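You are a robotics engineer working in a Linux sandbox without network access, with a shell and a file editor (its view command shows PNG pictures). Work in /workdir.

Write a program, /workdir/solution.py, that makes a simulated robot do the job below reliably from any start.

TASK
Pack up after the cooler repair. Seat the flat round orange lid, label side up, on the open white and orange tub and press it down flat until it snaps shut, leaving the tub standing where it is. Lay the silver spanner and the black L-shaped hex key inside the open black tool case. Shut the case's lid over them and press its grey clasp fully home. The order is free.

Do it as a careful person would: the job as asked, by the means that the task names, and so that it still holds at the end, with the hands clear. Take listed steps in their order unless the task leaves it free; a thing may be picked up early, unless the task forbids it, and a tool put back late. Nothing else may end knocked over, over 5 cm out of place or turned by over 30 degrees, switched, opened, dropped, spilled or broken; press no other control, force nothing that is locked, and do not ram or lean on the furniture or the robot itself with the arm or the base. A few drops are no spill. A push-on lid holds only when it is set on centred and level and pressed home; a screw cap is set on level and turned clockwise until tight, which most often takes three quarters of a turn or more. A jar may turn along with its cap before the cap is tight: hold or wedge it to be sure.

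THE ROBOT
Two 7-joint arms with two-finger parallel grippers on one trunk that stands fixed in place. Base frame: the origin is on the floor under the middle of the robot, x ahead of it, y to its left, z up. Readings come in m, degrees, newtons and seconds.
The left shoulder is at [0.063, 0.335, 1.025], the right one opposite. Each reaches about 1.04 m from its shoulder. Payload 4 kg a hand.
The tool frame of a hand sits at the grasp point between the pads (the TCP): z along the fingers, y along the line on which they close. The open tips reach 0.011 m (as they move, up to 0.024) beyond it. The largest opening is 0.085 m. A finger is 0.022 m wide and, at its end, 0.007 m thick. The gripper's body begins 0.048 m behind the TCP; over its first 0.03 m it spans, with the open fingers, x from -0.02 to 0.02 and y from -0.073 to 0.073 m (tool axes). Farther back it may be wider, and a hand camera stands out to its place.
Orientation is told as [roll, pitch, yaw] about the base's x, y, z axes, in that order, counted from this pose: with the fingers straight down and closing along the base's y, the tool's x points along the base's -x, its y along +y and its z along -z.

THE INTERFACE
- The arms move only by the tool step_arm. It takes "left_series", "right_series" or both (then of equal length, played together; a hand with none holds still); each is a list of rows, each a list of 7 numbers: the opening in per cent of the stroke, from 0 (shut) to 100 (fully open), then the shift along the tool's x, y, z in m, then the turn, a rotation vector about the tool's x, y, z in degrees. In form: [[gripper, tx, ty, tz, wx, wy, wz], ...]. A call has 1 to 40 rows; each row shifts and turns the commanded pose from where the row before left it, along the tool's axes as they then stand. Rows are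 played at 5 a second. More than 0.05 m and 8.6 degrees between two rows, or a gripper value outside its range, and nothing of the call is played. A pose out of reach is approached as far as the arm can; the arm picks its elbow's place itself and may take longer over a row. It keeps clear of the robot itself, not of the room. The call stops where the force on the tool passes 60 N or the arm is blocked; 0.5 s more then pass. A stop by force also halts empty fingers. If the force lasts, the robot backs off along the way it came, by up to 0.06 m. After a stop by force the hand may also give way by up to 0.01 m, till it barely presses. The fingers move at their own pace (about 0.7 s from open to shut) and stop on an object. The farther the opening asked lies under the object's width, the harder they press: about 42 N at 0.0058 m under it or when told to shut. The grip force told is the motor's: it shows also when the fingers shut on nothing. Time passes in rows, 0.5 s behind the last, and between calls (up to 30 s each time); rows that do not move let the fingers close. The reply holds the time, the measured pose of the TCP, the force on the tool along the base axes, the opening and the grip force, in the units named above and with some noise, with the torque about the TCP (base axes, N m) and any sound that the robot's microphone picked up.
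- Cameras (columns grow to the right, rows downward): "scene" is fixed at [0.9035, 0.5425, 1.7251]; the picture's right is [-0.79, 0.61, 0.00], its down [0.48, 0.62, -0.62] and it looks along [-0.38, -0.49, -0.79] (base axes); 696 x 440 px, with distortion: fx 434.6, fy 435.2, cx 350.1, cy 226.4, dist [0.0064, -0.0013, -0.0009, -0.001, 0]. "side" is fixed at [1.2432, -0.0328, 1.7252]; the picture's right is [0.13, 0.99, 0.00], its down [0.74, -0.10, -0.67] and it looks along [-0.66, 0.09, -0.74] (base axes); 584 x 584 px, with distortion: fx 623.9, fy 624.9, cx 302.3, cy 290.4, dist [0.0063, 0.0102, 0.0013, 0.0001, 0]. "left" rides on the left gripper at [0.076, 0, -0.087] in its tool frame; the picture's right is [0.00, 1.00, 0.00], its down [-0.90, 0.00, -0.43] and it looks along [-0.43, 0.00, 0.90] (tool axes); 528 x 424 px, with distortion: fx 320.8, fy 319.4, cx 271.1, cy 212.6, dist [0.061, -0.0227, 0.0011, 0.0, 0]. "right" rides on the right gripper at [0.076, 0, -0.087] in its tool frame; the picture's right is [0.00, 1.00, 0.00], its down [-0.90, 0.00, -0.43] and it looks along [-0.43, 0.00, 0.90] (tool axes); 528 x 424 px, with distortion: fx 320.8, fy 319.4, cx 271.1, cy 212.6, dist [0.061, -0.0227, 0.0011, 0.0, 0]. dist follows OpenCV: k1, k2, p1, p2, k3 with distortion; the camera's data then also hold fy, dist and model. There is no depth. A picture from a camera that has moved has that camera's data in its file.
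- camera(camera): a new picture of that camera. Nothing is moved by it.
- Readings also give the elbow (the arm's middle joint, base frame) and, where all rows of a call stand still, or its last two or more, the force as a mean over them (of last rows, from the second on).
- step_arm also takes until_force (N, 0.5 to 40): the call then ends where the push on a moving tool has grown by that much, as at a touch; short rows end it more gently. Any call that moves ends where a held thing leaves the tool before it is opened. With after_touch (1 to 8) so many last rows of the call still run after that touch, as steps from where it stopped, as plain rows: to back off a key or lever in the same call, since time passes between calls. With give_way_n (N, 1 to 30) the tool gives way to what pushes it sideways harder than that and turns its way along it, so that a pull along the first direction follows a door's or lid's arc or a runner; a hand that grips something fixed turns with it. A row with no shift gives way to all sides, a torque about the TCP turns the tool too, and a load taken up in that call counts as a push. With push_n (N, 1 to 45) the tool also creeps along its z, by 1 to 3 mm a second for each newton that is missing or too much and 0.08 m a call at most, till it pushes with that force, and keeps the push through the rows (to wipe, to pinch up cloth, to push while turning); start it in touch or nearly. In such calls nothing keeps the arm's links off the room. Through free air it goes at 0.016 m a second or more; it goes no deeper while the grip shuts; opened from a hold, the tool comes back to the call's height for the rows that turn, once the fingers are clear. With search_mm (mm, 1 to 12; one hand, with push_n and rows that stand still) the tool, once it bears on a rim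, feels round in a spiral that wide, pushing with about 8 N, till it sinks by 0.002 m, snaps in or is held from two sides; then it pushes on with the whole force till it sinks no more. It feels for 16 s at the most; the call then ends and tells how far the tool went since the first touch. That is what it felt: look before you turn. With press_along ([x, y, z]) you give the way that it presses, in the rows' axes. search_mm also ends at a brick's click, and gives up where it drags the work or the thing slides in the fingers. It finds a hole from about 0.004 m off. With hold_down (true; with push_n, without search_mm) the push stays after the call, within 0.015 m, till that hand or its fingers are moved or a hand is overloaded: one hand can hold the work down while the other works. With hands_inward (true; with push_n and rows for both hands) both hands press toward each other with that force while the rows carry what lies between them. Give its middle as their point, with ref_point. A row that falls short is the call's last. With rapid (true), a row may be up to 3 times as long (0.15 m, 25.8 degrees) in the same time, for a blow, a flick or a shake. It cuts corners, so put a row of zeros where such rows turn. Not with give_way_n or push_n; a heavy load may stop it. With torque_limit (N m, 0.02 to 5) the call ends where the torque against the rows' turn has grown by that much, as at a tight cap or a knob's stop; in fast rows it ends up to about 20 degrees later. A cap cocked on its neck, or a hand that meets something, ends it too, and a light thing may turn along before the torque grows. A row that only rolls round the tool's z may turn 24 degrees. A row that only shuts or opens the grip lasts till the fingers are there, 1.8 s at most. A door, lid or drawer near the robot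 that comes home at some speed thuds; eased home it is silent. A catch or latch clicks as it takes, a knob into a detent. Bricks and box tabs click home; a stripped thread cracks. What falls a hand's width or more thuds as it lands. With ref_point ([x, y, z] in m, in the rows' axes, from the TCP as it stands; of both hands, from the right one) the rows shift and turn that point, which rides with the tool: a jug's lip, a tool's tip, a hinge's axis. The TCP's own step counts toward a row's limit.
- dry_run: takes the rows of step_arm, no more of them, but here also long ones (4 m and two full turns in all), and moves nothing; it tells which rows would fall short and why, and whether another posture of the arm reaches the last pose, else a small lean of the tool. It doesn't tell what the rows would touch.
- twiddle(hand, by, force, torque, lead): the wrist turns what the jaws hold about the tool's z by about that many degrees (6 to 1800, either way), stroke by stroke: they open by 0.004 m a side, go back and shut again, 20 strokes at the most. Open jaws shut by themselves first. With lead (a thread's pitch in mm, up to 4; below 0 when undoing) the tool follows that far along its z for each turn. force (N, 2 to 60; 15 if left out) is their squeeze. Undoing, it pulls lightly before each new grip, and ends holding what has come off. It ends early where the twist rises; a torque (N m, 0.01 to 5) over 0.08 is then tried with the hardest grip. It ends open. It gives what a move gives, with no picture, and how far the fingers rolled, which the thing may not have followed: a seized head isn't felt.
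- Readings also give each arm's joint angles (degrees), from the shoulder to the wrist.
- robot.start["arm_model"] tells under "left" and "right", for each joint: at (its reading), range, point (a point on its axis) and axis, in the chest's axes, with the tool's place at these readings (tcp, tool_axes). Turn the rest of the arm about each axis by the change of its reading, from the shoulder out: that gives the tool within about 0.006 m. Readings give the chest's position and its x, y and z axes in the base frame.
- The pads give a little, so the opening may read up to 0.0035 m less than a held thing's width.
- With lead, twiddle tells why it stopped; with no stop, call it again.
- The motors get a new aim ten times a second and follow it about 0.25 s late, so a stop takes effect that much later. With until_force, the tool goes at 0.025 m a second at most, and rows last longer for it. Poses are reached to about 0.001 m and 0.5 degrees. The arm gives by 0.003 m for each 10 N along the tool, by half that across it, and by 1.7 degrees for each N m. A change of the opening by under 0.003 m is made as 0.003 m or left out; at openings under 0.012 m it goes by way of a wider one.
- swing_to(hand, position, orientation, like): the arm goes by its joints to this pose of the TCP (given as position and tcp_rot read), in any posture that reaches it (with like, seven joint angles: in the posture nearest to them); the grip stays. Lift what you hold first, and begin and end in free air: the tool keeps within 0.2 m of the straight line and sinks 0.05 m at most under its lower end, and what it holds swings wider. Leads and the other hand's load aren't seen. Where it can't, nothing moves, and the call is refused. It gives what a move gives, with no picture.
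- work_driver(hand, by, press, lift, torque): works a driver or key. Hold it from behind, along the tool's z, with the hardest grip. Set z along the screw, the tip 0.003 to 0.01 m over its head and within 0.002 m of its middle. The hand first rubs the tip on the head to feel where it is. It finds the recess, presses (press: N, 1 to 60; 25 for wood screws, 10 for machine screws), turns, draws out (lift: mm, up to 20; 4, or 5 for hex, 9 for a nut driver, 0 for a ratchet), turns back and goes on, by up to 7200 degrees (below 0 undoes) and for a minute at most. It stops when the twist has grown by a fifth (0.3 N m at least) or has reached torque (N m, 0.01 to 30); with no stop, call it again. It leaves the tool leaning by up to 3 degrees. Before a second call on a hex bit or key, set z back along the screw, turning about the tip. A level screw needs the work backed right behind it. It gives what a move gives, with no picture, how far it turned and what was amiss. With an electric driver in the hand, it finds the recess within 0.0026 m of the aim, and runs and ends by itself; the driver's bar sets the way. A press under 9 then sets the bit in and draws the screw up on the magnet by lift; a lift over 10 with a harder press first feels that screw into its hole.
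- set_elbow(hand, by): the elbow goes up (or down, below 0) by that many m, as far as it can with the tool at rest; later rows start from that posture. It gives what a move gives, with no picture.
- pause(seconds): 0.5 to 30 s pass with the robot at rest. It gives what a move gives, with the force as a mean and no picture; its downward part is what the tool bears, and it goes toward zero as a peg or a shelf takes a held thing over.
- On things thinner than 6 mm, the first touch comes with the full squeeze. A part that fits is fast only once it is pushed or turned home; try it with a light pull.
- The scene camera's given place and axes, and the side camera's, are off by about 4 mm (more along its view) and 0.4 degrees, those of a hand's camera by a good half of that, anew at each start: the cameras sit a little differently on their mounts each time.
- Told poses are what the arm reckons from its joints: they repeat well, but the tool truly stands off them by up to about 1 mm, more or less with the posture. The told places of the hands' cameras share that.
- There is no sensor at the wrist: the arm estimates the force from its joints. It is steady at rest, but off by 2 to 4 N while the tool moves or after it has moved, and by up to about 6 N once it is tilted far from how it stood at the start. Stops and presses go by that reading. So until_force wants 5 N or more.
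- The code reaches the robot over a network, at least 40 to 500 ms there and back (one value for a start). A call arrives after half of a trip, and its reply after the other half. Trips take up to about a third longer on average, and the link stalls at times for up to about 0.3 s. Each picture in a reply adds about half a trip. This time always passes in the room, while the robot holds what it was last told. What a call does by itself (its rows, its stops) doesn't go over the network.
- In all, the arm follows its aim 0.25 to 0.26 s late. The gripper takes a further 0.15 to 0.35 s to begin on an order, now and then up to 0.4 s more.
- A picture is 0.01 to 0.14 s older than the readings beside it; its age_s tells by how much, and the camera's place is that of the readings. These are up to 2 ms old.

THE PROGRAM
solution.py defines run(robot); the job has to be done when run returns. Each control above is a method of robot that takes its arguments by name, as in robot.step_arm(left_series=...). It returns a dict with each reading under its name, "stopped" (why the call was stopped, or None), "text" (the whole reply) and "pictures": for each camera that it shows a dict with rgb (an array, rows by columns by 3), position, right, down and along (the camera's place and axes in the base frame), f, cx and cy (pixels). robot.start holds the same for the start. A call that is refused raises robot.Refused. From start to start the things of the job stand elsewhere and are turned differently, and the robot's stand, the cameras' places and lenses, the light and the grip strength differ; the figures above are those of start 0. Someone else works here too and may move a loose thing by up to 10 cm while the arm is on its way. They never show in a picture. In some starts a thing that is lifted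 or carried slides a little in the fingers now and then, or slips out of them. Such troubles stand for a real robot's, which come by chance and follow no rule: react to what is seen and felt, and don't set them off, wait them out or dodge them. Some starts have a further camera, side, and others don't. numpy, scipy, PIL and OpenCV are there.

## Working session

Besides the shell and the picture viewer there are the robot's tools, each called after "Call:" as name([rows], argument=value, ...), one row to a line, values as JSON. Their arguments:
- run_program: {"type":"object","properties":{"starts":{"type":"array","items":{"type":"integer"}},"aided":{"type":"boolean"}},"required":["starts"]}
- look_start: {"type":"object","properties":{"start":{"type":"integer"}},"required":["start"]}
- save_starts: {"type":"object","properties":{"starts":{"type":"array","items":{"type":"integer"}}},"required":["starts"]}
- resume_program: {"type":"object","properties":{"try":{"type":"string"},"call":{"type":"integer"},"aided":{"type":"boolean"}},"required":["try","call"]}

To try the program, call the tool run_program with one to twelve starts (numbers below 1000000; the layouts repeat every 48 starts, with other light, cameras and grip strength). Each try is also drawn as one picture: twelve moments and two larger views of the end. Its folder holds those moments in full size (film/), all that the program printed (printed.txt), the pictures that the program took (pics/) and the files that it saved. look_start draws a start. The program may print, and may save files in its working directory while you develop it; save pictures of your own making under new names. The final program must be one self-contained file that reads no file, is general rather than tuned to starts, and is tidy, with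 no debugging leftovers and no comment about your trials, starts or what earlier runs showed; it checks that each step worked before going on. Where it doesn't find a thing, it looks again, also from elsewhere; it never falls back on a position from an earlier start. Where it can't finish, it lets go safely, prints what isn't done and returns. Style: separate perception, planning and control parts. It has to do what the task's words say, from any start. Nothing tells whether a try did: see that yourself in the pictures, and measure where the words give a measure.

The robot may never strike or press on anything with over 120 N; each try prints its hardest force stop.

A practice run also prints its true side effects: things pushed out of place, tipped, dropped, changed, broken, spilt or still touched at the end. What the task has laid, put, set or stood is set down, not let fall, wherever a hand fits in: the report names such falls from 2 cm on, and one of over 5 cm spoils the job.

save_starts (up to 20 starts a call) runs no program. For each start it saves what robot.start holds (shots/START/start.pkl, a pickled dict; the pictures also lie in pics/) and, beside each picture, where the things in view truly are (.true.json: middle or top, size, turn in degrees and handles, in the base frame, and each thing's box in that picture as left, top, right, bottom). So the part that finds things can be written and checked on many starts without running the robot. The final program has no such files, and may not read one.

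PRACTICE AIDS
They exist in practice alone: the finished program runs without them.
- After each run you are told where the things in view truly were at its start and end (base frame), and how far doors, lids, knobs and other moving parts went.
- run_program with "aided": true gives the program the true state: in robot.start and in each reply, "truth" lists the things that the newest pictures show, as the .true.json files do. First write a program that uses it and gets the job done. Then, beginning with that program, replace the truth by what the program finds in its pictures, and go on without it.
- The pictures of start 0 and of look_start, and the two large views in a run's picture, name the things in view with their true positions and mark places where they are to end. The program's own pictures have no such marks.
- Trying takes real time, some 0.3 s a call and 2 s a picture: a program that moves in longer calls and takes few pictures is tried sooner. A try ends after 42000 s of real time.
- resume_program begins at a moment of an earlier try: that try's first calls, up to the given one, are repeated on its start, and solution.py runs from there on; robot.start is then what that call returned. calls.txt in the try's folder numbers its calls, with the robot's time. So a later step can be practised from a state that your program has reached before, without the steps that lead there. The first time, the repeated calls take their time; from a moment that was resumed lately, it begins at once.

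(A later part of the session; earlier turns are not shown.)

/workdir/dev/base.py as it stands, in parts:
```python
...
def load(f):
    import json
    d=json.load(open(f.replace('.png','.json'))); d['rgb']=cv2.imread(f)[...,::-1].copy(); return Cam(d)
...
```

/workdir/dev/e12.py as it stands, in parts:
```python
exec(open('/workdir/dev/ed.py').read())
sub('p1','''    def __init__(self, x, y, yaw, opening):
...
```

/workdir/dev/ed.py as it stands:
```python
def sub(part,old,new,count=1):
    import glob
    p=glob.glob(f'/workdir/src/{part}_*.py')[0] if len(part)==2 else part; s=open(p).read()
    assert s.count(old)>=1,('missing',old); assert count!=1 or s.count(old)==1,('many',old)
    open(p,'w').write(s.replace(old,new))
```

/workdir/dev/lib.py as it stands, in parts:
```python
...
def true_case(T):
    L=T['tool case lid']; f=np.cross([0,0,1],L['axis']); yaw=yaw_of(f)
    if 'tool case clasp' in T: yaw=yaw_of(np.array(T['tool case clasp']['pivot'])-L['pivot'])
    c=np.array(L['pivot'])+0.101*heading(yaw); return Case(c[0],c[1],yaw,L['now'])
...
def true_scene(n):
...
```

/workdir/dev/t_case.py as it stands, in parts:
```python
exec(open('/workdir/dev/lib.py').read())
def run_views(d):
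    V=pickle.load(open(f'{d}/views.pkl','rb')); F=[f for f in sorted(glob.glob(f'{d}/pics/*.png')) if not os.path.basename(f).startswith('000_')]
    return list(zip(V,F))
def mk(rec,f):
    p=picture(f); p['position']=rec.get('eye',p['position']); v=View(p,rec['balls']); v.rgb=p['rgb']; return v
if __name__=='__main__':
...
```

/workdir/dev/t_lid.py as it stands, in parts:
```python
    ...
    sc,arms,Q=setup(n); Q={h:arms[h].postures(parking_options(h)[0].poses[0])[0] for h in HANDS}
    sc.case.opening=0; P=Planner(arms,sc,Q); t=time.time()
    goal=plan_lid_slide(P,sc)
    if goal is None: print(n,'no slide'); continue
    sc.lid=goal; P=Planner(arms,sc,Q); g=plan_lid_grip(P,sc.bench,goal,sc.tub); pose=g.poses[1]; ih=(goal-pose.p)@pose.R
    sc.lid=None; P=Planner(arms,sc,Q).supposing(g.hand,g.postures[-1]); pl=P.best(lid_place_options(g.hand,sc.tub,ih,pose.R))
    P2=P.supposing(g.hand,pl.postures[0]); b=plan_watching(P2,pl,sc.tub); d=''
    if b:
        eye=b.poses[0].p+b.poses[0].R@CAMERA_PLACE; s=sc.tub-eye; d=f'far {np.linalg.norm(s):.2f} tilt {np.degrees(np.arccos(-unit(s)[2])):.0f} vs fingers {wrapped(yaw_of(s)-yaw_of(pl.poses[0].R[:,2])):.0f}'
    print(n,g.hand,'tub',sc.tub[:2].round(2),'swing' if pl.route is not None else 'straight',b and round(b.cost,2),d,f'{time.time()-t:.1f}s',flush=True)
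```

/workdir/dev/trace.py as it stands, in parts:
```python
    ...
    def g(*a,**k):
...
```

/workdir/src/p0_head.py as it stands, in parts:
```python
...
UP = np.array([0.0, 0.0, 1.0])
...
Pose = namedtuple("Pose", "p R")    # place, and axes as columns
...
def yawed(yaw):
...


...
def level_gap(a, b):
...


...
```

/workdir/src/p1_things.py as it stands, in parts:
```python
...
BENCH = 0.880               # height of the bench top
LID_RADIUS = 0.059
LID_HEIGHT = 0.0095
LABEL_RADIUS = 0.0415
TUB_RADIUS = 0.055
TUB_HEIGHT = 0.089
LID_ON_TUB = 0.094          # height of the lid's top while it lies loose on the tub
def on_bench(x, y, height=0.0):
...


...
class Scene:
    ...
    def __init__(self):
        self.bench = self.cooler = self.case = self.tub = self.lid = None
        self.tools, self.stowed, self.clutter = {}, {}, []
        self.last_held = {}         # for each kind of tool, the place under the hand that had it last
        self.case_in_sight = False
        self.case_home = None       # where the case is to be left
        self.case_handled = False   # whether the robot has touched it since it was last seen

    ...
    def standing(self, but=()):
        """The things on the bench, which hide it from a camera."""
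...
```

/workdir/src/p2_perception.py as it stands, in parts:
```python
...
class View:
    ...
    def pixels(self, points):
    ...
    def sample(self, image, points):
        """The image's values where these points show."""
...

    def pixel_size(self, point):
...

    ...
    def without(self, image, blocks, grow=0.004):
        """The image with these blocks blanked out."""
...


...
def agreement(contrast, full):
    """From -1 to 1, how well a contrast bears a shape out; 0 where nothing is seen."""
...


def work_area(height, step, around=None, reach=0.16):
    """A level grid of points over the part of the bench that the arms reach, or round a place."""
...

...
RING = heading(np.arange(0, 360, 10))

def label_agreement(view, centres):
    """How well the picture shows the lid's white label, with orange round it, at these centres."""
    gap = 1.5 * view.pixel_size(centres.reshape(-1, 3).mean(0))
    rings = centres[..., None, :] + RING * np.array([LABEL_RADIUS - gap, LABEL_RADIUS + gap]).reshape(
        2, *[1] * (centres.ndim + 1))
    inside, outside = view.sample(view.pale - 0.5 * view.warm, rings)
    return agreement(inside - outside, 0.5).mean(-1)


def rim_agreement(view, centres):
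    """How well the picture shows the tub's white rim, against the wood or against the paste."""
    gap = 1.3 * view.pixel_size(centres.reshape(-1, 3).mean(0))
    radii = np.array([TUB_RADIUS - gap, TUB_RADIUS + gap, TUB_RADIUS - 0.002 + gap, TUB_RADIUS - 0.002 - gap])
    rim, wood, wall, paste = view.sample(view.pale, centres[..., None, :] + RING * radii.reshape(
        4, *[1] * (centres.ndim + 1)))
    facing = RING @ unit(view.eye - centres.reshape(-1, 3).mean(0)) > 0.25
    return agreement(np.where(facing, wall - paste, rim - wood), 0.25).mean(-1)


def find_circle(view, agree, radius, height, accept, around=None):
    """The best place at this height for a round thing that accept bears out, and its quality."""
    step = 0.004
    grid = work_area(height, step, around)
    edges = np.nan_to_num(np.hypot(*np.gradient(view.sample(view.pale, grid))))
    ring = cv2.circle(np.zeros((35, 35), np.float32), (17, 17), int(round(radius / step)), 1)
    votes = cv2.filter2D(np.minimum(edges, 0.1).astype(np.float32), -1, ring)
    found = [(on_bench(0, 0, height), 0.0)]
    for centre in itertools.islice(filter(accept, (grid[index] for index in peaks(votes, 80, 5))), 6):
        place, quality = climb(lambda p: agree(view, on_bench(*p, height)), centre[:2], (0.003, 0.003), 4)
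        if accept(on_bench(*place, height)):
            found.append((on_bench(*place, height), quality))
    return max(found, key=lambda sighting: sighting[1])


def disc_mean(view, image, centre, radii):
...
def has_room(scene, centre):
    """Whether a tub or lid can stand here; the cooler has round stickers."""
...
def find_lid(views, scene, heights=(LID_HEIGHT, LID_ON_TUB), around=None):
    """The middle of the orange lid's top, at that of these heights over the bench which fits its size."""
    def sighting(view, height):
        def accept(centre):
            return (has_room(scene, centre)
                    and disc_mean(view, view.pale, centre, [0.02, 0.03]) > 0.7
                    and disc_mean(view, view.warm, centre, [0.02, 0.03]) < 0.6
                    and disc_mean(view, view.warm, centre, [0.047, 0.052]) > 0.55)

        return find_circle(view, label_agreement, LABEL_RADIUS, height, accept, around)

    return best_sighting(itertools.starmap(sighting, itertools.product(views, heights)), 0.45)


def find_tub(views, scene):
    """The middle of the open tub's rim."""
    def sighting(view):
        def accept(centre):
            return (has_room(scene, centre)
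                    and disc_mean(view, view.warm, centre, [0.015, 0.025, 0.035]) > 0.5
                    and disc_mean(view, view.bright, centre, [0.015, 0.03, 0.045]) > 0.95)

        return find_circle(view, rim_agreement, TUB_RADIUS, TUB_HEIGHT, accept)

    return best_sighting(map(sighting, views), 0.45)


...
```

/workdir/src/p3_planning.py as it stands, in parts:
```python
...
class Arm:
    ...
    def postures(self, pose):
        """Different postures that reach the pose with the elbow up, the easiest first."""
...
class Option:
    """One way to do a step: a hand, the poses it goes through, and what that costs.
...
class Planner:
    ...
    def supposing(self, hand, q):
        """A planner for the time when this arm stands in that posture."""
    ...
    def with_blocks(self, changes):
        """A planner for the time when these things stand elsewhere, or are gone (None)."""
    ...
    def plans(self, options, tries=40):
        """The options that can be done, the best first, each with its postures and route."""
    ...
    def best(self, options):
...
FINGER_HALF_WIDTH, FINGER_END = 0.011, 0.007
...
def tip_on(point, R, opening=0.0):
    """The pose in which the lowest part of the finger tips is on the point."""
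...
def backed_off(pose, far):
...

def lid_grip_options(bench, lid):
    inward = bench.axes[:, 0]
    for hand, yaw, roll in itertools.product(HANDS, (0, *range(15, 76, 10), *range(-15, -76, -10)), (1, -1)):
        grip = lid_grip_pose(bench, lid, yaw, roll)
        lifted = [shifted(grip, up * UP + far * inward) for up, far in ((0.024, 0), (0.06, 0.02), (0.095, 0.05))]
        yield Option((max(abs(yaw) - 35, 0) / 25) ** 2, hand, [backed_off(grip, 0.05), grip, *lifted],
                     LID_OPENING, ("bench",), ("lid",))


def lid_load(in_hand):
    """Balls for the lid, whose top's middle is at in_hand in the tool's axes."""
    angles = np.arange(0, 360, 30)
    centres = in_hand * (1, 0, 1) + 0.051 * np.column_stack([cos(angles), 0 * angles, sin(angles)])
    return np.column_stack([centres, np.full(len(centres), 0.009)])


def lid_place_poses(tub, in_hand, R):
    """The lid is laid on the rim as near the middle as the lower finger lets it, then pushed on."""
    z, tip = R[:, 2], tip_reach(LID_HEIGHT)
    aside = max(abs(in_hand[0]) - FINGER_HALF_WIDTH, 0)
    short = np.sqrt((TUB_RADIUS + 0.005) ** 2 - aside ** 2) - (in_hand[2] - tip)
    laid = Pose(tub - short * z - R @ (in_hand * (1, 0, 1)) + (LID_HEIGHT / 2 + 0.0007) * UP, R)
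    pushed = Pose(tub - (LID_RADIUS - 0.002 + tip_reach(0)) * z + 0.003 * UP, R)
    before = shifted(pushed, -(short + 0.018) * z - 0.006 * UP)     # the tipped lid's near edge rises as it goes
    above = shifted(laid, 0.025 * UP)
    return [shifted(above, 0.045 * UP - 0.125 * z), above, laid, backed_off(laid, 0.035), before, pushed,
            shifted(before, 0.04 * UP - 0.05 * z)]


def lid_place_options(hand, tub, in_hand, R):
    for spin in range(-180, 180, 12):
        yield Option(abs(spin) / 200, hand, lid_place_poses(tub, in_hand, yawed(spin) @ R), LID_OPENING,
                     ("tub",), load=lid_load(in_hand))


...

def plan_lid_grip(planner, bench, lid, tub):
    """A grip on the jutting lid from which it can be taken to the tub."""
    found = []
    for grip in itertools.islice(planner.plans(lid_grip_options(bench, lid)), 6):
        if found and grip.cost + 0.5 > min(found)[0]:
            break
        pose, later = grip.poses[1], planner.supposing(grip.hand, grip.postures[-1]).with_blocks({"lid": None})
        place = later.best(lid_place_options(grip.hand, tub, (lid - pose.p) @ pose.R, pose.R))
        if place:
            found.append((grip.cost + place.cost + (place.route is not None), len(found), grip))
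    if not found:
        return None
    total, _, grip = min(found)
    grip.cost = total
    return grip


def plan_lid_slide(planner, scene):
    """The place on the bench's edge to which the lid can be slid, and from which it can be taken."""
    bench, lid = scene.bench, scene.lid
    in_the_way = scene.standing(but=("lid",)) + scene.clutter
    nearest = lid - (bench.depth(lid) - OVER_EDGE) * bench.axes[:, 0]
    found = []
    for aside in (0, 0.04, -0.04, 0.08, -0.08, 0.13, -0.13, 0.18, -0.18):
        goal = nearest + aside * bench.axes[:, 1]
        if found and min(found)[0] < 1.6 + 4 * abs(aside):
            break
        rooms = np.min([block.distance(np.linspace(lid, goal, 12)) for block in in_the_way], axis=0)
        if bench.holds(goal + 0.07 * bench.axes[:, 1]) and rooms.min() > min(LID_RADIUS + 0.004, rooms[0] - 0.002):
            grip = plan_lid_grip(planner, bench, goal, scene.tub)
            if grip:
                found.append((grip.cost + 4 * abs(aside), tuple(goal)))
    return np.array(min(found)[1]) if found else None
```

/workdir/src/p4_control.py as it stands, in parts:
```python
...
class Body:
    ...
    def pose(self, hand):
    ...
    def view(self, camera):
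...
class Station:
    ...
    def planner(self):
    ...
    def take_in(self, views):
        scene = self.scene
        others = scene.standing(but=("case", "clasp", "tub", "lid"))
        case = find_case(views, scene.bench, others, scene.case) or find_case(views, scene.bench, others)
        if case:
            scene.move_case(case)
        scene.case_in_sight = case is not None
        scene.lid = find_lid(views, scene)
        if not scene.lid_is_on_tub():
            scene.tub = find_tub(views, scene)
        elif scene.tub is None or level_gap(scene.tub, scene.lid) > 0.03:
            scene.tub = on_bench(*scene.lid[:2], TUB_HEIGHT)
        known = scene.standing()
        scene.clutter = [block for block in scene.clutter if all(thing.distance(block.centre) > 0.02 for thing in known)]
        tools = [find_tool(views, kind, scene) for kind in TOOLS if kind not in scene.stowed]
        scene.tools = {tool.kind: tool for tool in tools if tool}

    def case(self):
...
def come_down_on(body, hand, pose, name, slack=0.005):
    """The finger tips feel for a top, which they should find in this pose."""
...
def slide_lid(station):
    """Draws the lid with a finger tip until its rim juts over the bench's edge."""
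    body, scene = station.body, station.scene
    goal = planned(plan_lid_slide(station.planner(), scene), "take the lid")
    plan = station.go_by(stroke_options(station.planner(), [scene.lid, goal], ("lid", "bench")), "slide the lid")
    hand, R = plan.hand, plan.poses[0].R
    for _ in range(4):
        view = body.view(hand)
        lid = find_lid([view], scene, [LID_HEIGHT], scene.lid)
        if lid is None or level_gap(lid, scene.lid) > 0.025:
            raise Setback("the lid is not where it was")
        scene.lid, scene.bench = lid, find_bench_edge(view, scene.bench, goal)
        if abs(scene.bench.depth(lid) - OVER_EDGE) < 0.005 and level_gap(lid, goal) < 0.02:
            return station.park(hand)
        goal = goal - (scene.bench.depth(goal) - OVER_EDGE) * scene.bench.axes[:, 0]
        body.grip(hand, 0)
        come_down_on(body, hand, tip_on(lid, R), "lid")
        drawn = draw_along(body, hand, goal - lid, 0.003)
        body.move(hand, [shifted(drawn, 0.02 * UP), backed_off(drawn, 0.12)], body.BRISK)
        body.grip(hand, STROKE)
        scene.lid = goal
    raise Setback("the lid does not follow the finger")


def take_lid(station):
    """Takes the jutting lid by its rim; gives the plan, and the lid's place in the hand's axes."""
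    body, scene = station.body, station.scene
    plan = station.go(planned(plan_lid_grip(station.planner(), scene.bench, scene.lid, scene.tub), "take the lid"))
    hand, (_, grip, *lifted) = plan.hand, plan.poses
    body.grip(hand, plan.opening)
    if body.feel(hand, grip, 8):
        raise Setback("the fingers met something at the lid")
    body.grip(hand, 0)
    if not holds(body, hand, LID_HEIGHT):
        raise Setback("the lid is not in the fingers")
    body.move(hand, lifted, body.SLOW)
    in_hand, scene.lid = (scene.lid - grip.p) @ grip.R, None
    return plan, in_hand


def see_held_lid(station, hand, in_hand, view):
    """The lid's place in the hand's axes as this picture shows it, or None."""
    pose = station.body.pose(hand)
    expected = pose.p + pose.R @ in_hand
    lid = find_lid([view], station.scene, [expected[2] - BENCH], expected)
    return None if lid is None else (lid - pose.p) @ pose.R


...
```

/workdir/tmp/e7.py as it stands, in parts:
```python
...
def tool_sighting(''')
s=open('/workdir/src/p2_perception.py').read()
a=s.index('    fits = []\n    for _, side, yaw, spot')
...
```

```bash
cd /workdir && cat > dev/e13.py <<'EOF'
exec(open('/workdir/dev/ed.py').read())
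sub('p2','''def rim_agreement(view, centres):''','''def underside_agreement(view, centres):
    """How well the picture shows the lid's orange edge, brighter than the wood, at these centres."""
    gap = 2 * view.pixel_size(centres.reshape(-1, 3).mean(0)) + 0.001
    rings = centres[..., None, :] + RING * np.array([LID_RADIUS - gap, LID_RADIUS + gap]).reshape(
        2, *[1] * (centres.ndim + 1))
    inside, outside = view.sample(view.bright + 0.5 * view.warm, rings)
    return agreement(inside - outside, 0.4).mean(-1)


def rim_agreement(view, centres):''')
sub('p2','''def find_circle(view, agree, radius, height, accept, around=None):''','''def find_circle(view, image, agree, radius, height, accept, around=None):''')
sub('p2','''np.gradient(view.sample(view.pale, grid))))''','''np.gradient(view.sample(image, grid))))''')
sub('p2','''                    and disc_mean(view, view.pale, centre, [0.02, 0.03]) > 0.7
                    and disc_mean(view, view.warm, centre, [0.02, 0.03]) < 0.6
                    and disc_mean(view, view.warm, centre, [0.047, 0.052]) > 0.55)

        return find_circle(view, label_agreement, LABEL_RADIUS, height, accept, around)

    return best_sighting(itertools.starmap(sighting, itertools.product(views, heights)), 0.45)
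''','''                    and disc_mean(view, view.pale, centre, [0.02, 0.03]) > 0.85
                    and disc_mean(view, view.tint, centre, [0.02, 0.03]) < 0.37
                    and disc_mean(view, view.warm, centre, [0.047, 0.052]) > 0.65
                    and disc_mean(view, view.bright, centre, [0.047, 0.052]) > 1.05)

        return find_circle(view, view.pale, label_agreement, LABEL_RADIUS, height, accept, around)

    return best_sighting(itertools.starmap(sighting, itertools.product(views, heights)), 0.45)


def find_upturned_lid(views, scene, around=None):
    """The same for a lid that lies on the bench with its label down."""
    def sighting(view):
        def accept(centre):
            return (has_room(scene, centre)
                    and disc_mean(view, view.tint, centre, [0.02, 0.035, 0.05]) > 0.6
                    and disc_mean(view, view.bright, centre, [0.02, 0.035, 0.05]) > 1.1
                    and disc_mean(view, view.pale, centre, [0.064, 0.07]) < 0.75)

        return find_circle(view, view.bright + 0.5 * view.warm, underside_agreement, LID_RADIUS, LID_HEIGHT,
                           accept, around)

    return best_sighting(map(sighting, views), 0.5)
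''')
sub('p2','return find_circle(view, rim_agreement,','return find_circle(view, view.pale, rim_agreement,')
EOF
python3 dev/e13.py; cat > dev/t_flip.py <<'EOF'
exec(open('/workdir/dev/t_case.py').read().split("if __name__")[0])
_bs=best_sighting; Q=[]
def best_sighting(s,l): s=list(s); Q[:]=[max(s,key=lambda x:x[1])]; return _bs(s,l)
bad=[0,0,0,0]
for d,i,rec,f in pickle.load(open('/workdir/tmp/lidset.pkl','rb'))[int(sys.argv[1])::2]:
    T=rec['truth']['lid']; st,sc=true_scene(int(d.split('start')[1])); v=mk(rec,f); c=np.array(T['centre'])+0.0047*UP
    uv=v.pixels(c+0.045*RING); vis=np.isfinite(v.sample(v.warm,c+0.045*RING)).mean()
    u=find_upturned_lid([v],sc); q=Q[0]
    if T['tilt']==180: print('flip',d,i,rec['camera'],round(vis,2),u is not None and ((u-c)*1000).round(1),round(q[1],2),[round(disc_mean(v,im,c,r),2) for im,r in((v.tint,[0.02,0.035,0.05]),(v.bright,[0.02,0.035,0.05]),(v.pale,[0.064,0.07]))])
    elif q[1]>0.3: print('FALSE up',d,i,rec['camera'],q[0].round(3),round(q[1],2),'lid',c.round(2),'tub',rec['truth']['hand cleaner tub']['centre'])
    l=find_lid([v],sc,[LID_HEIGHT,LID_ON_TUB] if c[2]<BENCH+0.1 else [c[2]-BENCH])
    if l is None:
        if vis>0.8 and T['tilt']<90: print('miss',d,i,rec['camera'],rec['where'][:20],c.round(3),T['tilt'],round(vis,2),round(Q[0][1],2))
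    elif level_gap(l,c)>0.006: print('off',d,i,rec['camera'],rec['where'][:20],((l-c)*1000).round(),T['tilt'],round(Q[0][1],2))
EOF
(python3 dev/t_flip.py 0 > tmp/a.txt 2>&1 & python3 dev/t_flip.py 1 > tmp/b.txt 2>&1; wait; cat tmp/a.txt tmp/b.txt | sort | cut -c1-170 | head -90)
```

```text
FALSE up 021_start0 0 left [1.019 0.593 0.89 ] 0.33 lid [0.57 0.32 0.89] tub [0.891, 0.255, 0.925]
FALSE up 021_start0 17 left [0.964 0.24  0.89 ] 0.61 lid [0.56 0.36 0.89] tub [0.891, 0.255, 0.925]
FALSE up 021_start0 18 right [ 1.046 -0.839  0.89 ] 0.39 lid [0.56 0.36 0.89] tub [0.891, 0.255, 0.925]
FALSE up 021_start0 2 left [0.967 0.299 0.89 ] 0.65 lid [0.57 0.32 0.89] tub [0.891, 0.255, 0.925]
FALSE up 021_start0 39 left [0.959 0.236 0.89 ] 0.42 lid [0.5  0.44 0.89] tub [0.891, 0.255, 0.925]
FALSE up 021_start0 41 left [0.506 0.443 0.89 ] 0.95 lid [0.5  0.44 0.89] tub [0.891, 0.255, 0.925]
FALSE up 021_start1 10 left [0.681 0.444 0.89 ] 0.73 lid [0.57 0.27 0.89] tub [0.67, 0.438, 0.925]
FALSE up 021_start1 11 right [ 1.057 -0.844  0.89 ] 0.4 lid [0.57 0.27 0.89] tub [0.67, 0.438, 0.925]
FALSE up 021_start1 17 left [0.689 0.223 0.89 ] 0.34 lid [0.57 0.27 0.89] tub [0.67, 0.438, 0.925]
FALSE up 021_start1 46 left [0.681 0.444 0.89 ] 0.72 lid [0.51 0.27 0.89] tub [0.67, 0.438, 0.925]
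FALSE up 021_start1 47 right [ 1.043 -0.882  0.89 ] 0.35 lid [0.51 0.27 0.89] tub [0.67, 0.438, 0.925]
FALSE up 021_start1 55 left [0.676 0.432 0.89 ] 0.76 lid [0.55 0.36 1.05] tub [0.67, 0.438, 0.925]
FALSE up 021_start1 56 left [0.711 0.23  0.89 ] 0.34 lid [0.67 0.44 0.97] tub [0.67, 0.438, 0.925]
FALSE up 021_start1 57 left [ 0.721 -0.057  0.89 ] 0.39 lid [0.67 0.44 0.97] tub [0.67, 0.438, 0.925]
FALSE up 021_start1 58 right [ 1.058 -0.843  0.89 ] 0.38 lid [0.67 0.44 0.97] tub [0.67, 0.438, 0.925]
FALSE up 021_start1 61 left [ 0.73  -0.054  0.89 ] 0.33 lid [0.67 0.44 0.97] tub [0.67, 0.438, 0.925]
FALSE up 021_start1 62 left [ 0.73  -0.057  0.89 ] 0.33 lid [0.67 0.44 0.97] tub [0.67, 0.438, 0.925]
FALSE up 021_start1 63 left [0.682 0.224 0.89 ] 0.35 lid [0.67 0.44 0.97] tub [0.67, 0.438, 0.925]
FALSE up 021_start1 64 right [ 0.723 -0.055  0.89 ] 0.34 lid [0.67 0.44 0.97] tub [0.67, 0.438, 0.925]
FALSE up 021_start1 65 right [ 1.041 -0.887  0.89 ] 0.37 lid [0.67 0.44 0.97] tub [0.67, 0.438, 0.925]
FALSE up 021_start19 16 right [0.634 0.247 0.89 ] 0.43 lid [0.52 0.32 0.89] tub [0.723, 0.349, 0.925]
FALSE up 021_start19 24 left [0.461 0.319 0.89 ] 0.99 lid [0.46 0.32 0.89] tub [0.723, 0.349, 0.925]
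FALSE up 021_start19 25 left [0.724 0.357 0.89 ] 0.72 lid [0.58 0.32 1.03] tub [0.723, 0.349, 0.925]
FALSE up 021_start19 26 left [0.664 0.266 0.89 ] 0.32 lid [0.72 0.35 0.97] tub [0.723, 0.349, 0.925]
FALSE up 021_start19 27 left [0.635 0.263 0.89 ] 0.42 lid [0.72 0.35 0.97] tub [0.723, 0.349, 0.925]
FALSE up 021_start19 28 right [ 1.066 -0.787  0.89 ] 0.47 lid [0.72 0.35 0.97] tub [0.723, 0.349, 0.925]
FALSE up 021_start19 31 left [0.635 0.258 0.89 ] 0.43 lid [0.72 0.35 0.97] tub [0.723, 0.349, 0.925]
FALSE up 021_start19 32 left [0.638 0.26  0.89 ] 0.43 lid [0.72 0.35 0.97] tub [0.723, 0.349, 0.925]
FALSE up 021_start19 33 left [0.633 0.265 0.89 ] 0.46 lid [0.72 0.35 0.97] tub [0.723, 0.349, 0.925]
FALSE up 021_start19 34 right [ 0.685 -0.054  0.89 ] 0.35 lid [0.72 0.35 0.97] tub [0.723, 0.349, 0.925]
FALSE up 021_start19 35 right [ 0.831 -0.906  0.89 ] 0.45 lid [0.72 0.35 0.97] tub [0.723, 0.349, 0.925]
FALSE up 021_start19 38 right [0.727 0.36  0.89 ] 0.31 lid [0.72 0.35 0.97] tub [0.723, 0.349, 0.925]
FALSE up 021_start19 46 right [ 0.693 -0.044  0.89 ] 0.36 lid [0.72 0.35 0.97] tub [0.723, 0.349, 0.925]
FALSE up 021_start19 50 left [0.668 0.247 0.89 ] 0.3 lid [0.72 0.35 0.97] tub [0.723, 0.349, 0.925]
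FALSE up 021_start19 6 left [0.738 0.349 0.89 ] 0.77 lid [0.52 0.32 0.89] tub [0.723, 0.349, 0.925]
FALSE up 021_start19 7 right [ 1.065 -0.787  0.89 ] 0.47 lid [0.52 0.32 0.89] tub [0.723, 0.349, 0.925]
FALSE up 021_start8 0 left [0.575 0.487 0.89 ] 0.65 lid [0.52 0.27 0.89] tub [0.563, 0.48, 0.925]
FALSE up 021_start8 17 left [0.575 0.48  0.89 ] 0.75 lid [0.52 0.27 0.89] tub [0.563, 0.48, 0.925]
FALSE up 021_start8 19 left [ 0.706 -0.126  0.89 ] 0.4 lid [0.52 0.27 0.89] tub [0.563, 0.48, 0.925]
FALSE up 021_start8 2 left [0.613 0.301 0.89 ] 0.32 lid [0.52 0.27 0.89] tub [0.563, 0.48, 0.925]
FALSE up 021_start8 22 left [ 1.033 -0.755  0.89 ] 0.39 lid [0.52 0.27 0.89] tub [0.563, 0.48, 0.925]
FALSE up 021_start8 40 left [0.575 0.488 0.89 ] 0.7 lid [0.46 0.27 0.89] tub [0.563, 0.48, 0.925]
FALSE up 021_start8 41 right [ 1.063 -0.833  0.89 ] 0.45 lid [0.46 0.27 0.89] tub [0.563, 0.48, 0.925]
FALSE up 021_start8 55 left [0.569 0.474 0.89 ] 0.83 lid [0.46 0.39 1.05] tub [0.563, 0.48, 0.925]
FALSE up 021_start8 56 left [0.638 0.273 0.89 ] 0.34 lid [0.56 0.48 0.97] tub [0.565, 0.481, 0.925]
FALSE up 021_start8 57 left [0.637 0.271 0.89 ] 0.33 lid [0.56 0.48 0.97] tub [0.565, 0.481, 0.925]
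FALSE up 021_start8 58 right [ 1.063 -0.834  0.89 ] 0.44 lid [0.56 0.48 0.97] tub [0.565, 0.481, 0.925]
FALSE up 021_start8 61 left [ 0.64  -0.104  0.89 ] 0.36 lid [0.56 0.48 0.97] tub [0.565, 0.481, 0.925]
FALSE up 021_start8 62 left [0.68  0.277 0.89 ] 0.31 lid [0.56 0.48 0.97] tub [0.565, 0.481, 0.925]
FALSE up 021_start8 63 left [0.635 0.275 0.89 ] 0.35 lid [0.56 0.48 0.97] tub [0.565, 0.481, 0.925]
FALSE up 021_start8 64 right [ 0.64  -0.107  0.89 ] 0.37 lid [0.56 0.48 0.97] tub [0.565, 0.481, 0.925]
FALSE up 021_start8 65 right [ 1.062 -0.836  0.89 ] 0.38 lid [0.56 0.48 0.97] tub [0.565, 0.481, 0.925]
FALSE up 024_start0 0 left [1.019 0.593 0.89 ] 0.32 lid [0.57 0.32 0.89] tub [0.891, 0.255, 0.925]
FALSE up 024_start0 16 left [0.691 0.332 0.89 ] 0.34 lid [0.57 0.32 0.89] tub [0.891, 0.255, 0.925]
FALSE up 024_start0 2 left [0.966 0.299 0.89 ] 0.65 lid [0.57 0.32 0.89] tub [0.891, 0.255, 0.925]
FALSE up 024_start0 30 right [0.903 0.262 0.89 ] 0.63 lid [0.78 0.33 1.04] tub [0.891, 0.255, 0.925]
FALSE up 024_start0 31 right [0.938 0.292 0.89 ] 0.41 lid [0.87 0.2  0.99] tub [0.891, 0.255, 0.925]
FALSE up 024_start1 13 left [ 0.767 -0.078  0.89 ] 0.38 lid [0.57 0.27 0.89] tub [0.67, 0.438, 0.925]
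FALSE up 024_start1 23 right [ 0.693 -0.065  0.89 ] 0.36 lid [0.57 0.27 0.89] tub [0.67, 0.438, 0.925]
FALSE up 024_start1 31 right [0.692 0.487 0.89 ] 0.41 lid [0.57 0.34 1.05] tub [0.67, 0.438, 0.925]
FALSE up 024_start1 6 left [0.681 0.444 0.89 ] 0.74 lid [0.57 0.27 0.89] tub [0.67, 0.438, 0.925]
FALSE up 024_start1 7 right [ 1.075 -0.834  0.89 ] 0.35 lid [0.57 0.27 0.89] tub [0.67, 0.438, 0.925]
FALSE up 024_start19 12 left [0.738 0.349 0.89 ] 0.75 lid [0.52 0.32 0.89] tub [0.723, 0.349, 0.925]
FALSE up 024_start19 13 right [ 1.066 -0.786  0.89 ] 0.48 lid [0.52 0.32 0.89] tub [0.723, 0.349, 0.925]
FALSE up 024_start19 25 right [0.634 0.249 0.89 ] 0.42 lid [0.52 0.32 0.89] tub [0.723, 0.349, 0.925]
FALSE up 024_start19 34 left [0.522 0.32  0.89 ] 0.99 lid [0.52 0.32 0.89] tub [0.723, 0.349, 0.925]
FALSE up 024_start19 35 left [0.46  0.321 0.89 ] 0.99 lid [0.46 0.32 0.89] tub [0.723, 0.349, 0.925]
FALSE up 024_start19 36 left [0.724 0.357 0.89 ] 0.72 lid [0.59 0.32 1.05] tub [0.723, 0.349, 0.925]
FALSE up 024_start19 37 left [0.666 0.247 0.89 ] 0.4 lid [0.71 0.34 1.  ] tub [0.723, 0.349, 0.925]
FALSE up 024_start19 38 left [0.666 0.25  0.89 ] 0.43 lid [0.71 0.34 0.98] tub [0.723, 0.349, 0.925]
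FALSE up 024_start19 39 left [0.664 0.262 0.89 ] 0.35 lid [0.72 0.35 0.98] tub [0.723, 0.349, 0.925]
FALSE up 024_start8 0 left [0.575 0.488 0.89 ] 0.64 lid [0.52 0.27 0.89] tub [0.563, 0.48, 0.925]
FALSE up 024_start8 1 right [ 1.063 -0.833  0.89 ] 0.4 lid [0.52 0.27 0.89] tub [0.563, 0.48, 0.925]
FALSE up 024_start8 2 left [ 0.64  -0.085  0.89 ] 0.34 lid [0.52 0.27 0.89] tub [0.563, 0.48, 0.925]
FALSE up 024_start8 30 right [0.584 0.531 0.89 ] 0.4 lid [0.49 0.36 1.05] tub [0.563, 0.48, 0.925]
FALSE up 026_start2 0 left [0.63  0.469 0.89 ] 0.72 lid [0.57 0.27 0.89] tub [0.616, 0.463, 0.925]
FALSE up 026_start2 1 right [ 1.067 -0.856  0.89 ] 0.4 lid [0.57 0.27 0.89] tub [0.616, 0.463, 0.925]
FALSE up 026_start2 2 left [ 0.728 -0.174  0.89 ] 0.36 lid [0.57 0.27 0.89] tub [0.616, 0.463, 0.925]
FALSE up 027_start2 0 left [0.63  0.469 0.89 ] 0.71 lid [0.57 0.27 0.89] tub [0.616, 0.463, 0.925]
FALSE up 027_start2 1 right [ 1.068 -0.858  0.89 ] 0.4 lid [0.57 0.27 0.89] tub [0.616, 0.463, 0.925]
FALSE up 027_start2 2 left [ 0.729 -0.175  0.89 ] 0.36 lid [0.57 0.27 0.89] tub [0.616, 0.463, 0.925]
FALSE up 027_start2 24 right [0.64 0.51 0.89] 0.35 lid [0.52 0.36 1.05] tub [0.616, 0.463, 0.925]
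FALSE up 027_start3 0 left [ 0.768 -0.073  0.89 ] 0.55 lid [0.57 0.32 0.89] tub [0.75, 0.282, 0.925]
FALSE up 027_start3 1 right [ 0.734 -0.117  0.89 ] 0.32 lid [0.57 0.32 0.89] tub [0.75, 0.282, 0.925]
FALSE up 027_start3 18 left [0.76  0.291 0.89 ] 0.7 lid [0.57 0.32 0.89] tub [0.75, 0.282, 0.925]
FALSE up 027_start3 19 left [0.682 0.189 0.89 ] 0.45 lid [0.57 0.32 0.89] tub [0.75, 0.282, 0.925]
FALSE up 027_start3 2 left [0.772 0.304 0.89 ] 0.56 lid [0.57 0.32 0.89] tub [0.75, 0.282, 0.925]
FALSE up 027_start3 20 right [ 0.735 -0.128  0.89 ] 0.37 lid [0.57 0.32 0.89] tub [0.75, 0.282, 0.925]
FALSE up 027_start3 21 right [ 0.847 -0.912  0.89 ] 0.32 lid [0.57 0.32 0.89] tub [0.75, 0.282, 0.925]
FALSE up 027_start3 22 scene [0.735 0.347 0.89 ] 0.54 lid [0.57 0.32 0.89] tub [0.75, 0.282, 0.925]
```

```bash
cd /workdir && cat > dev/e14.py <<'EOF'
exec(open('/workdir/dev/ed.py').read())
import re
p='/workdir/src/p2_perception.py'; s=open(p).read()
a=s.index('def label_agreement'); b=s.index('def rim_agreement')
s=s[:a]+'''def disc_agreement(view, image, radius, centres):
    """How well the image shows a disc of this radius, lighter than what is round it, at these centres."""
    gap = 1.5 * view.pixel_size(centres.reshape(-1, 3).mean(0))
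    radii = np.array([radius - gap, radius + gap]).reshape(2, *[1] * (centres.ndim + 1))
    inside, outside = view.sample(image, centres[..., None, :] + RING * radii)
    return agreement(inside - outside, 0.5).mean(-1)


def label_agreement(view, centres):
    """How well the picture shows the lid's white label, with orange round it, at these centres."""
    return disc_agreement(view, view.pale - 0.5 * view.warm, LABEL_RADIUS, centres)


'''+s[b:]
a=s.index('def find_upturned_lid'); b=s.index('def find_tub')
s=s[:a]+'''def find_upturned_lid(views, scene, around=None):
    """The same for a lid that lies on the bench with its label down: an orange disc, brighter than the wood."""
    def sighting(view):
        image = view.without(1.2 * view.bright + 0.6 * view.warm, scene.standing(but=("lid",)))

        def accept(centre):
            return (disc_mean(view, view.tint, centre, [0.02, 0.035, 0.05]) > 0.6
                    and disc_mean(view, view.bright, centre, [0.02, 0.035, 0.05]) > 1.1)

        return find_circle(view, image, lambda _, centres: disc_agreement(view, image, LID_RADIUS, centres),
                           LID_RADIUS, LID_HEIGHT, accept, around)

    return best_sighting(map(sighting, views), 0.6)


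'''+s[b:]
open(p,'w').write(s)
sub('/workdir/dev/t_flip.py',"    u=find_up","    sc.tub=on_bench(*rec['truth']['hand cleaner tub']['centre'][:2],TUB_HEIGHT); sc.case=true_case(rec['truth']) if 'tool case lid' in rec['truth'] else sc.case\n    u=find_up")
sub('/workdir/dev/t_flip.py',"elif q[1]>0.3:","elif q[1]>0.5 and level_gap(q[0],c)>0.02:")
EOF
python3 dev/e14.py; (python3 dev/t_flip.py 0 > tmp/a.txt 2>&1 & python3 dev/t_flip.py 1 > tmp/b.txt 2>&1; wait; cat tmp/a.txt tmp/b.txt | sort | cut -c1-150 | head -50)
```

```text
flip 030_start3 47 left 1.0 [-1.7  3.1 -0.2] 0.8 [np.float32(0.94), np.float32(1.37), np.float32(0.42)]
flip 030_start3 48 right 0.0 False 0.16 [nan, nan, nan]
flip 030_start3 51 left 1.0 [-1.   2.3 -0.2] 0.78 [np.float32(0.82), np.float32(1.31), np.float32(0.4)]
flip 030_start3 52 left 0.0 False 0.15 [nan, nan, nan]
flip 030_start3 53 left 1.0 False 0.27 [np.float32(0.46), np.float32(1.49), np.float32(0.53)]
flip 030_start3 54 right 0.0 False 0.17 [nan, nan, nan]
flip 030_start3 55 right 0.0 False 0.26 [nan, nan, nan]
flip 030_start3 56 scene 1.0 [-1.4 -5.8 -0.2] 0.91 [np.float32(1.36), np.float32(1.66), np.float32(0.37)]
flip 030_start3 57 side 1.0 [-1.2 -1.7 -0.2] 0.88 [np.float32(1.38), np.float32(1.38), np.float32(0.26)]
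miss 021_start0 2 left survey<carry_out [0.57 0.32 0.89] 0 1.0 0.0
miss 024_start0 2 left survey<carry_out [0.57 0.32 0.89] 0 1.0 0.0
miss 027_start3 24 right pick_tool<transfer_t [0.57 0.32 0.89] 0 1.0 0.0
off 021_start19 16 right check_case<shut_case [  2. -12.  -0.] 0 0.97
off 021_start8 17 left glance<carry_out [ 2.  6. -0.] 0 0.65
off 024_start19 25 right check_case<confirm_c [  1. -11.  -0.] 0 0.97
off 027_start3 19 left survey<carry_out [ 1.  6. -0.] 0 0.86
off 027_start3 64 left survey<carry_out [-5.  6.  1.] 0 0.94
off 027_start3 67 scene survey<carry_out [-1. -6.  1.] 0 0.99
off 027_start3 84 left survey<carry_out [-5.  6.  1.] 0 0.94
off 028_start9 47 scene survey<carry_out [ 5.  9. -0.] 0 1.0
off 028_start9 99 right look_for<stow_tool<< [-4. -9. -0.] 0 0.63
off 029_start9 175 scene case_has_left<stow_t [ 5.  9. -0.] 0 0.99
off 029_start9 180 scene case_has_left<stow_t [ 6.  9. -0.] 0 0.99
off 029_start9 8 scene case_has_left<track_ [169. 111.  -0.] 0 0.48
off 030_start3 53 left survey<carry_out [-35.  37.  84.] 180 0.47
off 030_start3 56 scene survey<carry_out [155. -88.  -0.] 180 0.47
off 030_start4 27 right check_case<confirm_c [ 275. -111.   -0.] 0 0.59
off 030_start4 3 scene case_has_left<stow_t [-6.  9. -0.] 0 0.99
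off 030_start4 36 right check_case<confirm_c [ -7. -16.  -0.] 0 0.95
off 030_start6 3 scene case_has_left<stow_t [  3. -12.  -0.] 0 1.0
off 030_start6 61 right lower_lid<lay_lid<se [ 5.  3. -6.] 1 0.95
off 030_start7 3 scene case_has_left<stow_t [-9.  2. -0.] 0 0.99
off 031_start6 7 left glance [ 3.  6. -0.] 0 0.94
```

```bash
cd /workdir && cat > dev/e15.py <<'EOF'
exec(open('/workdir/dev/ed.py').read())
sub('p2','''    return best_sighting(itertools.starmap(sighting, itertools.product(views, heights)), 0.45)
''','''    least = 0.62 if around is None else 0.45
    return best_sighting(itertools.starmap(sighting, itertools.product(views, heights)), least)
''')
sub('p2','''disc_mean(view, view.tint, centre, [0.02, 0.035, 0.05]) > 0.6''','''disc_mean(view, view.tint, centre, [0.02, 0.03]) > 0.3''')
sub('p2','''        return find_circle(view, image, lambda _, centres: disc_agreement(view, image, LID_RADIUS, centres),
                           LID_RADIUS, LID_HEIGHT, accept, around)

    return best_sighting(map(sighting, views), 0.6)
''','''        return find_circle(view, image, lambda _, centres: disc_agreement(view, image, LID_RADIUS, centres),
                           LID_RADIUS, LID_HEIGHT, accept, around)

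    return best_sighting(map(sighting, views), 0.55)
''')
sub('p2','''    step = 0.004
    grid = work_area(height, step, around)
    edges''','''    step = 0.004
    grid = work_area(height, step, around, reach=0.1)
    edges''')
# scene and control
sub('p1','''        self.case_in_sight = False
''','''        self.case_in_sight = self.lid_upturned = False
''')
sub('p4','''        known = scene.standing()
        scene.clutter''','''        scene.lid_upturned = scene.lid is None
        if scene.lid_upturned:
            scene.lid = find_upturned_lid(views, scene)
        known = scene.standing()
        scene.clutter''')
sub('p4','''        lid = find_lid([view], scene, [LID_HEIGHT], scene.lid)
        if lid is None or level_gap(lid, scene.lid) > 0.025:''','''        lid = find_lying_lid(view, scene)
        if lid is None or level_gap(lid, scene.lid) > 0.025:''')
sub('p2','''def find_tub(views, scene):''','''def find_lying_lid(view, scene):
    """The lid, near where it was last seen on the bench."""
    if scene.lid_upturned:
        return find_upturned_lid([view], scene, scene.lid)
    return find_lid([view], scene, [LID_HEIGHT], scene.lid)


def find_tub(views, scene):''')
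sub('p4','''        come_down_on(body, hand, tip_on(lid, R), "lid")
''','''        come_down_on(body, hand, tip_on(lid - scene.lid_upturned * LID_SKIRT * UP, R), "lid")
''')
sub('p1','''LABEL_RADIUS =''','''LID_SKIRT = 0.007           # how deep the lid is hollow from below
LABEL_RADIUS =''')
sub('p3','''def lid_load(in_hand):
    """Balls for the lid, whose top's middle is at in_hand in the tool's axes."""''','''def label_in_hand(lid, upturned, grip):
    """The middle of the lid's label in the axes of the hand that grips it."""
    return np.array([*(lid - grip.p)[:2], LID_HEIGHT / 2 * (-1 if upturned else 1)]) @ grip.R


def lid_load(in_hand):
    """Balls for the lid, whose label's middle is at in_hand in the tool's axes."""''')
sub('p3','''def lid_place_options(hand, tub, in_hand, R):
    for spin''','''def lid_place_options(hand, tub, in_hand, R):
    if in_hand[1] * R[2, 1] < 0:    # the label is down: the hand rolls over
        R = R @ yawed(180)
    for spin''')
sub('p3','''def plan_lid_grip(planner, bench, lid, tub):
    """A grip on the jutting lid from which it can be taken to the tub."""
    found = []
    for grip in itertools.islice(planner.plans(lid_grip_options(bench, lid)), 6):''','''def plan_lid_grip(planner, scene, lid):
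    """A grip on the lid, as it juts over the edge at this place, from which it can be taken to the tub."""
    found = []
    for grip in itertools.islice(planner.plans(lid_grip_options(scene.bench, lid)), 6):''')
sub('p3','''        place = later.best(lid_place_options(grip.hand, tub, (lid - pose.p) @ pose.R, pose.R))
''','''        in_hand = label_in_hand(lid, scene.lid_upturned, pose)
        place = later.best(lid_place_options(grip.hand, scene.tub, in_hand, pose.R))
''')
sub('p3','plan_lid_grip(planner, bench, goal, scene.tub)','plan_lid_grip(planner, scene, goal)')
sub('p4','plan_lid_grip(station.planner(), scene.bench, scene.lid, scene.tub)','plan_lid_grip(station.planner(), scene, scene.lid)')
sub('p4','''(scene.lid - grip.p) @ grip.R, None''','''label_in_hand(scene.lid, scene.lid_upturned, grip), None''')
sub('p4','''    return None if lid is None else (lid - pose.p) @ pose.R
''','''    if lid is not None and level_gap(lid, expected) < 0.045:
        return (lid - pose.p) @ pose.R
    return None
''')
sub('p3','''    aside = max(abs(in_hand[0]) - FINGER_HALF_WIDTH, 0)''','''    aside = np.clip(abs(in_hand[0]) - FINGER_HALF_WIDTH, 0, TUB_RADIUS)''')
sub('/workdir/dev/t_lid.py','plan_lid_grip(P,sc.bench,goal,sc.tub); pose=g.poses[1]; ih=(goal-pose.p)@pose.R','plan_lid_grip(P,sc,goal); pose=g.poses[1]; ih=label_in_hand(goal,sc.lid_upturned,pose)')
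sub('/workdir/dev/t_lid.py','sc.case.opening=0;','sc.case.opening=0; sc.lid_upturned=bool(os.environ.get("FLIP"));')
EOF
python3 dev/e15.py; (python3 dev/t_flip.py 0 > tmp/a.txt 2>&1 & python3 dev/t_flip.py 1 > tmp/b.txt 2>&1; wait; cat tmp/a.txt tmp/b.txt | sort | cut -c1-100 | grep -v "^off.*0.9.$" | head -50); FLIP=1 python3 dev/t_lid.py 0 1 2 3 4 5 6 7 8 9 10 26
```

```text
flip 030_start3 47 left 1.0 [-1.7  3.1 -0.2] 0.8 [np.float32(0.94), np.float32(1.37), np.float32(0.4
flip 030_start3 48 right 0.0 False 0.16 [nan, nan, nan]
flip 030_start3 51 left 1.0 [-1.   2.3 -0.2] 0.78 [np.float32(0.82), np.float32(1.31), np.float32(0.
flip 030_start3 52 left 0.0 False 0.15 [nan, nan, nan]
flip 030_start3 53 left 1.0 [-1.7  3.3 -0.2] 0.66 [np.float32(0.46), np.float32(1.49), np.float32(0.
flip 030_start3 54 right 0.0 False 0.17 [nan, nan, nan]
flip 030_start3 55 right 0.0 False 0.26 [nan, nan, nan]
flip 030_start3 56 scene 1.0 [-1.4 -5.8 -0.2] 0.91 [np.float32(1.36), np.float32(1.66), np.float32(0
flip 030_start3 57 side 1.0 [-1.2 -1.7 -0.2] 0.88 [np.float32(1.38), np.float32(1.38), np.float32(0.
miss 021_start0 2 left survey<carry_out [0.57 0.32 0.89] 0 1.0 0.0
miss 024_start0 2 left survey<carry_out [0.57 0.32 0.89] 0 1.0 0.0
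miss 027_start3 24 right pick_tool<transfer_t [0.57 0.32 0.89] 0 1.0 0.0
miss 030_start4 27 right check_case<confirm_c [0.52 0.32 0.89] 0 1.0 0.59
off 021_start8 17 left glance<carry_out [ 2.  6. -0.] 0 0.65
off 027_start3 19 left survey<carry_out [ 1.  6. -0.] 0 0.86
off 028_start9 47 scene survey<carry_out [ 5.  9. -0.] 0 1.0
off 028_start9 99 right look_for<stow_tool<< [-4. -9. -0.] 0 0.63
off 030_start6 3 scene case_has_left<stow_t [  3. -12.  -0.] 0 1.0
0 left tub [0.89 0.26] swing 1.06 far 0.40 tilt 32 vs fingers 70 43.2s
1 right tub [0.67 0.44] swing 0.5 far 0.40 tilt 5 vs fingers -25 51.5s
2 right tub [0.62 0.46] swing 0.5 far 0.40 tilt 5 vs fingers -22 64.4s
3 right tub [0.75 0.28] swing 0.76 far 0.40 tilt 18 vs fingers -5 62.4s
4 left tub [0.81 0.22] swing 1.05 far 0.40 tilt 32 vs fingers 82 57.3s
5 right tub [0.7  0.32] swing 0.51 far 0.40 tilt 5 vs fingers -26 58.5s
6 left tub [0.58 0.43] swing 1.55 far 0.62 tilt 32 vs fingers -3 61.5s
7 left tub [0.66 0.28] swing 1.06 far 0.40 tilt 32 vs fingers 10 39.3s
8 left tub [0.56 0.48] swing 1.56 far 0.62 tilt 32 vs fingers -1 62.3s
Still running in the background as job /tmp/bash_jobs.1000/6a94d21a968c (pid 7613).
```

```bash
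cd /workdir && kill -- -$(cat /tmp/bash_jobs.1000/6a94d21a968c/pid) 2>/dev/null; cat > dev/e16.py <<'EOF'
exec(open('/workdir/dev/ed.py').read())
sub('p3','''    if in_hand[1] * R[2, 1] < 0:    # the label is down: the hand rolls over
        R = R @ yawed(180)
''','')
sub('p3','''def lid_grip_options(bench, lid):
    inward''','''def rolling_over(pose):
    """The hand turns half round its fingers, with its camera going over the top."""
    return [Pose(pose.p, pose.R @ yawed(angle * np.sign(pose.R[2, 1]))) for angle in (90, 180)]


def lid_grip_options(bench, lid, upturned):
    inward''')
sub('p3','''        yield Option((max(abs(yaw) - 35, 0) / 25) ** 2, hand, [backed_off(grip, 0.05), grip, *lifted],
''','''        if upturned:
            lifted += rolling_over(lifted[-1])
        yield Option((max(abs(yaw) - 35, 0) / 25) ** 2, hand, [backed_off(grip, 0.05), grip, *lifted],
''')
sub('p3','lid_grip_options(scene.bench, lid))','lid_grip_options(scene.bench, lid, scene.lid_upturned))')
sub('p3','''        pose, later = grip.poses[1], planner.supposing(grip.hand, grip.postures[-1]).with_blocks({"lid": None})
        in_hand = label_in_hand(lid, scene.lid_upturned, pose)
        place = later.best(lid_place_options(grip.hand, scene.tub, in_hand, pose.R))
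''','''        later = planner.supposing(grip.hand, grip.postures[-1]).with_blocks({"lid": None})
        in_hand = label_in_hand(lid, scene.lid_upturned, grip.poses[1])
        place = later.best(lid_place_options(grip.hand, scene.tub, in_hand, grip.poses[-1].R))
''')
sub('/workdir/dev/t_lid.py','ih,pose.R))','ih,g.poses[-1].R))')
sub('/workdir/dev/t_lid.py',"print(n,g.hand,","print(n,g.hand,round(g.cost,1),")
EOF
python3 dev/e16.py; (FLIP=1 timeout 200 python3 dev/t_lid.py 0 1 2 3 4 5 >tmp/a.txt & FLIP=1 timeout 200 python3 dev/t_lid.py 6 7 8 9 10 26 > tmp/b.txt; wait; cat tmp/a.txt tmp/b.txt)
```

```text
0 left 0.9 tub [0.89 0.26] straight 1.06 far 0.40 tilt 32 vs fingers 70 6.2s
1 left 0.8 tub [0.67 0.44] straight 1.33 far 0.40 tilt 32 vs fingers 5 4.1s
2 left 0.9 tub [0.62 0.46] straight 1.42 far 0.50 tilt 32 vs fingers 8 3.3s
3 left 0.9 tub [0.75 0.28] straight 1.05 far 0.40 tilt 32 vs fingers 77 7.6s
4 left 1.0 tub [0.81 0.22] straight 1.05 far 0.40 tilt 32 vs fingers 82 6.5s
5 right 0.8 tub [0.7  0.32] straight 0.51 far 0.40 tilt 5 vs fingers -26 3.5s
6 left 0.9 tub [0.58 0.43] straight 1.55 far 0.62 tilt 32 vs fingers 9 3.3s
7 left 0.8 tub [0.66 0.28] straight 1.06 far 0.40 tilt 32 vs fingers 10 5.9s
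8 left 1.0 tub [0.56 0.48] straight 1.56 far 0.62 tilt 32 vs fingers -1 6.8s
9 right 0.9 tub [0.64 0.3 ] straight 0.5 far 0.40 tilt 5 vs fingers -16 4.2s
10 left 0.8 tub [0.62 0.37] straight 1.34 far 0.40 tilt 32 vs fingers 51 3.2s
26 left 0.9 tub [0.88 0.08] straight 1.04 far 0.40 tilt 32 vs fingers 27 3.1s
```

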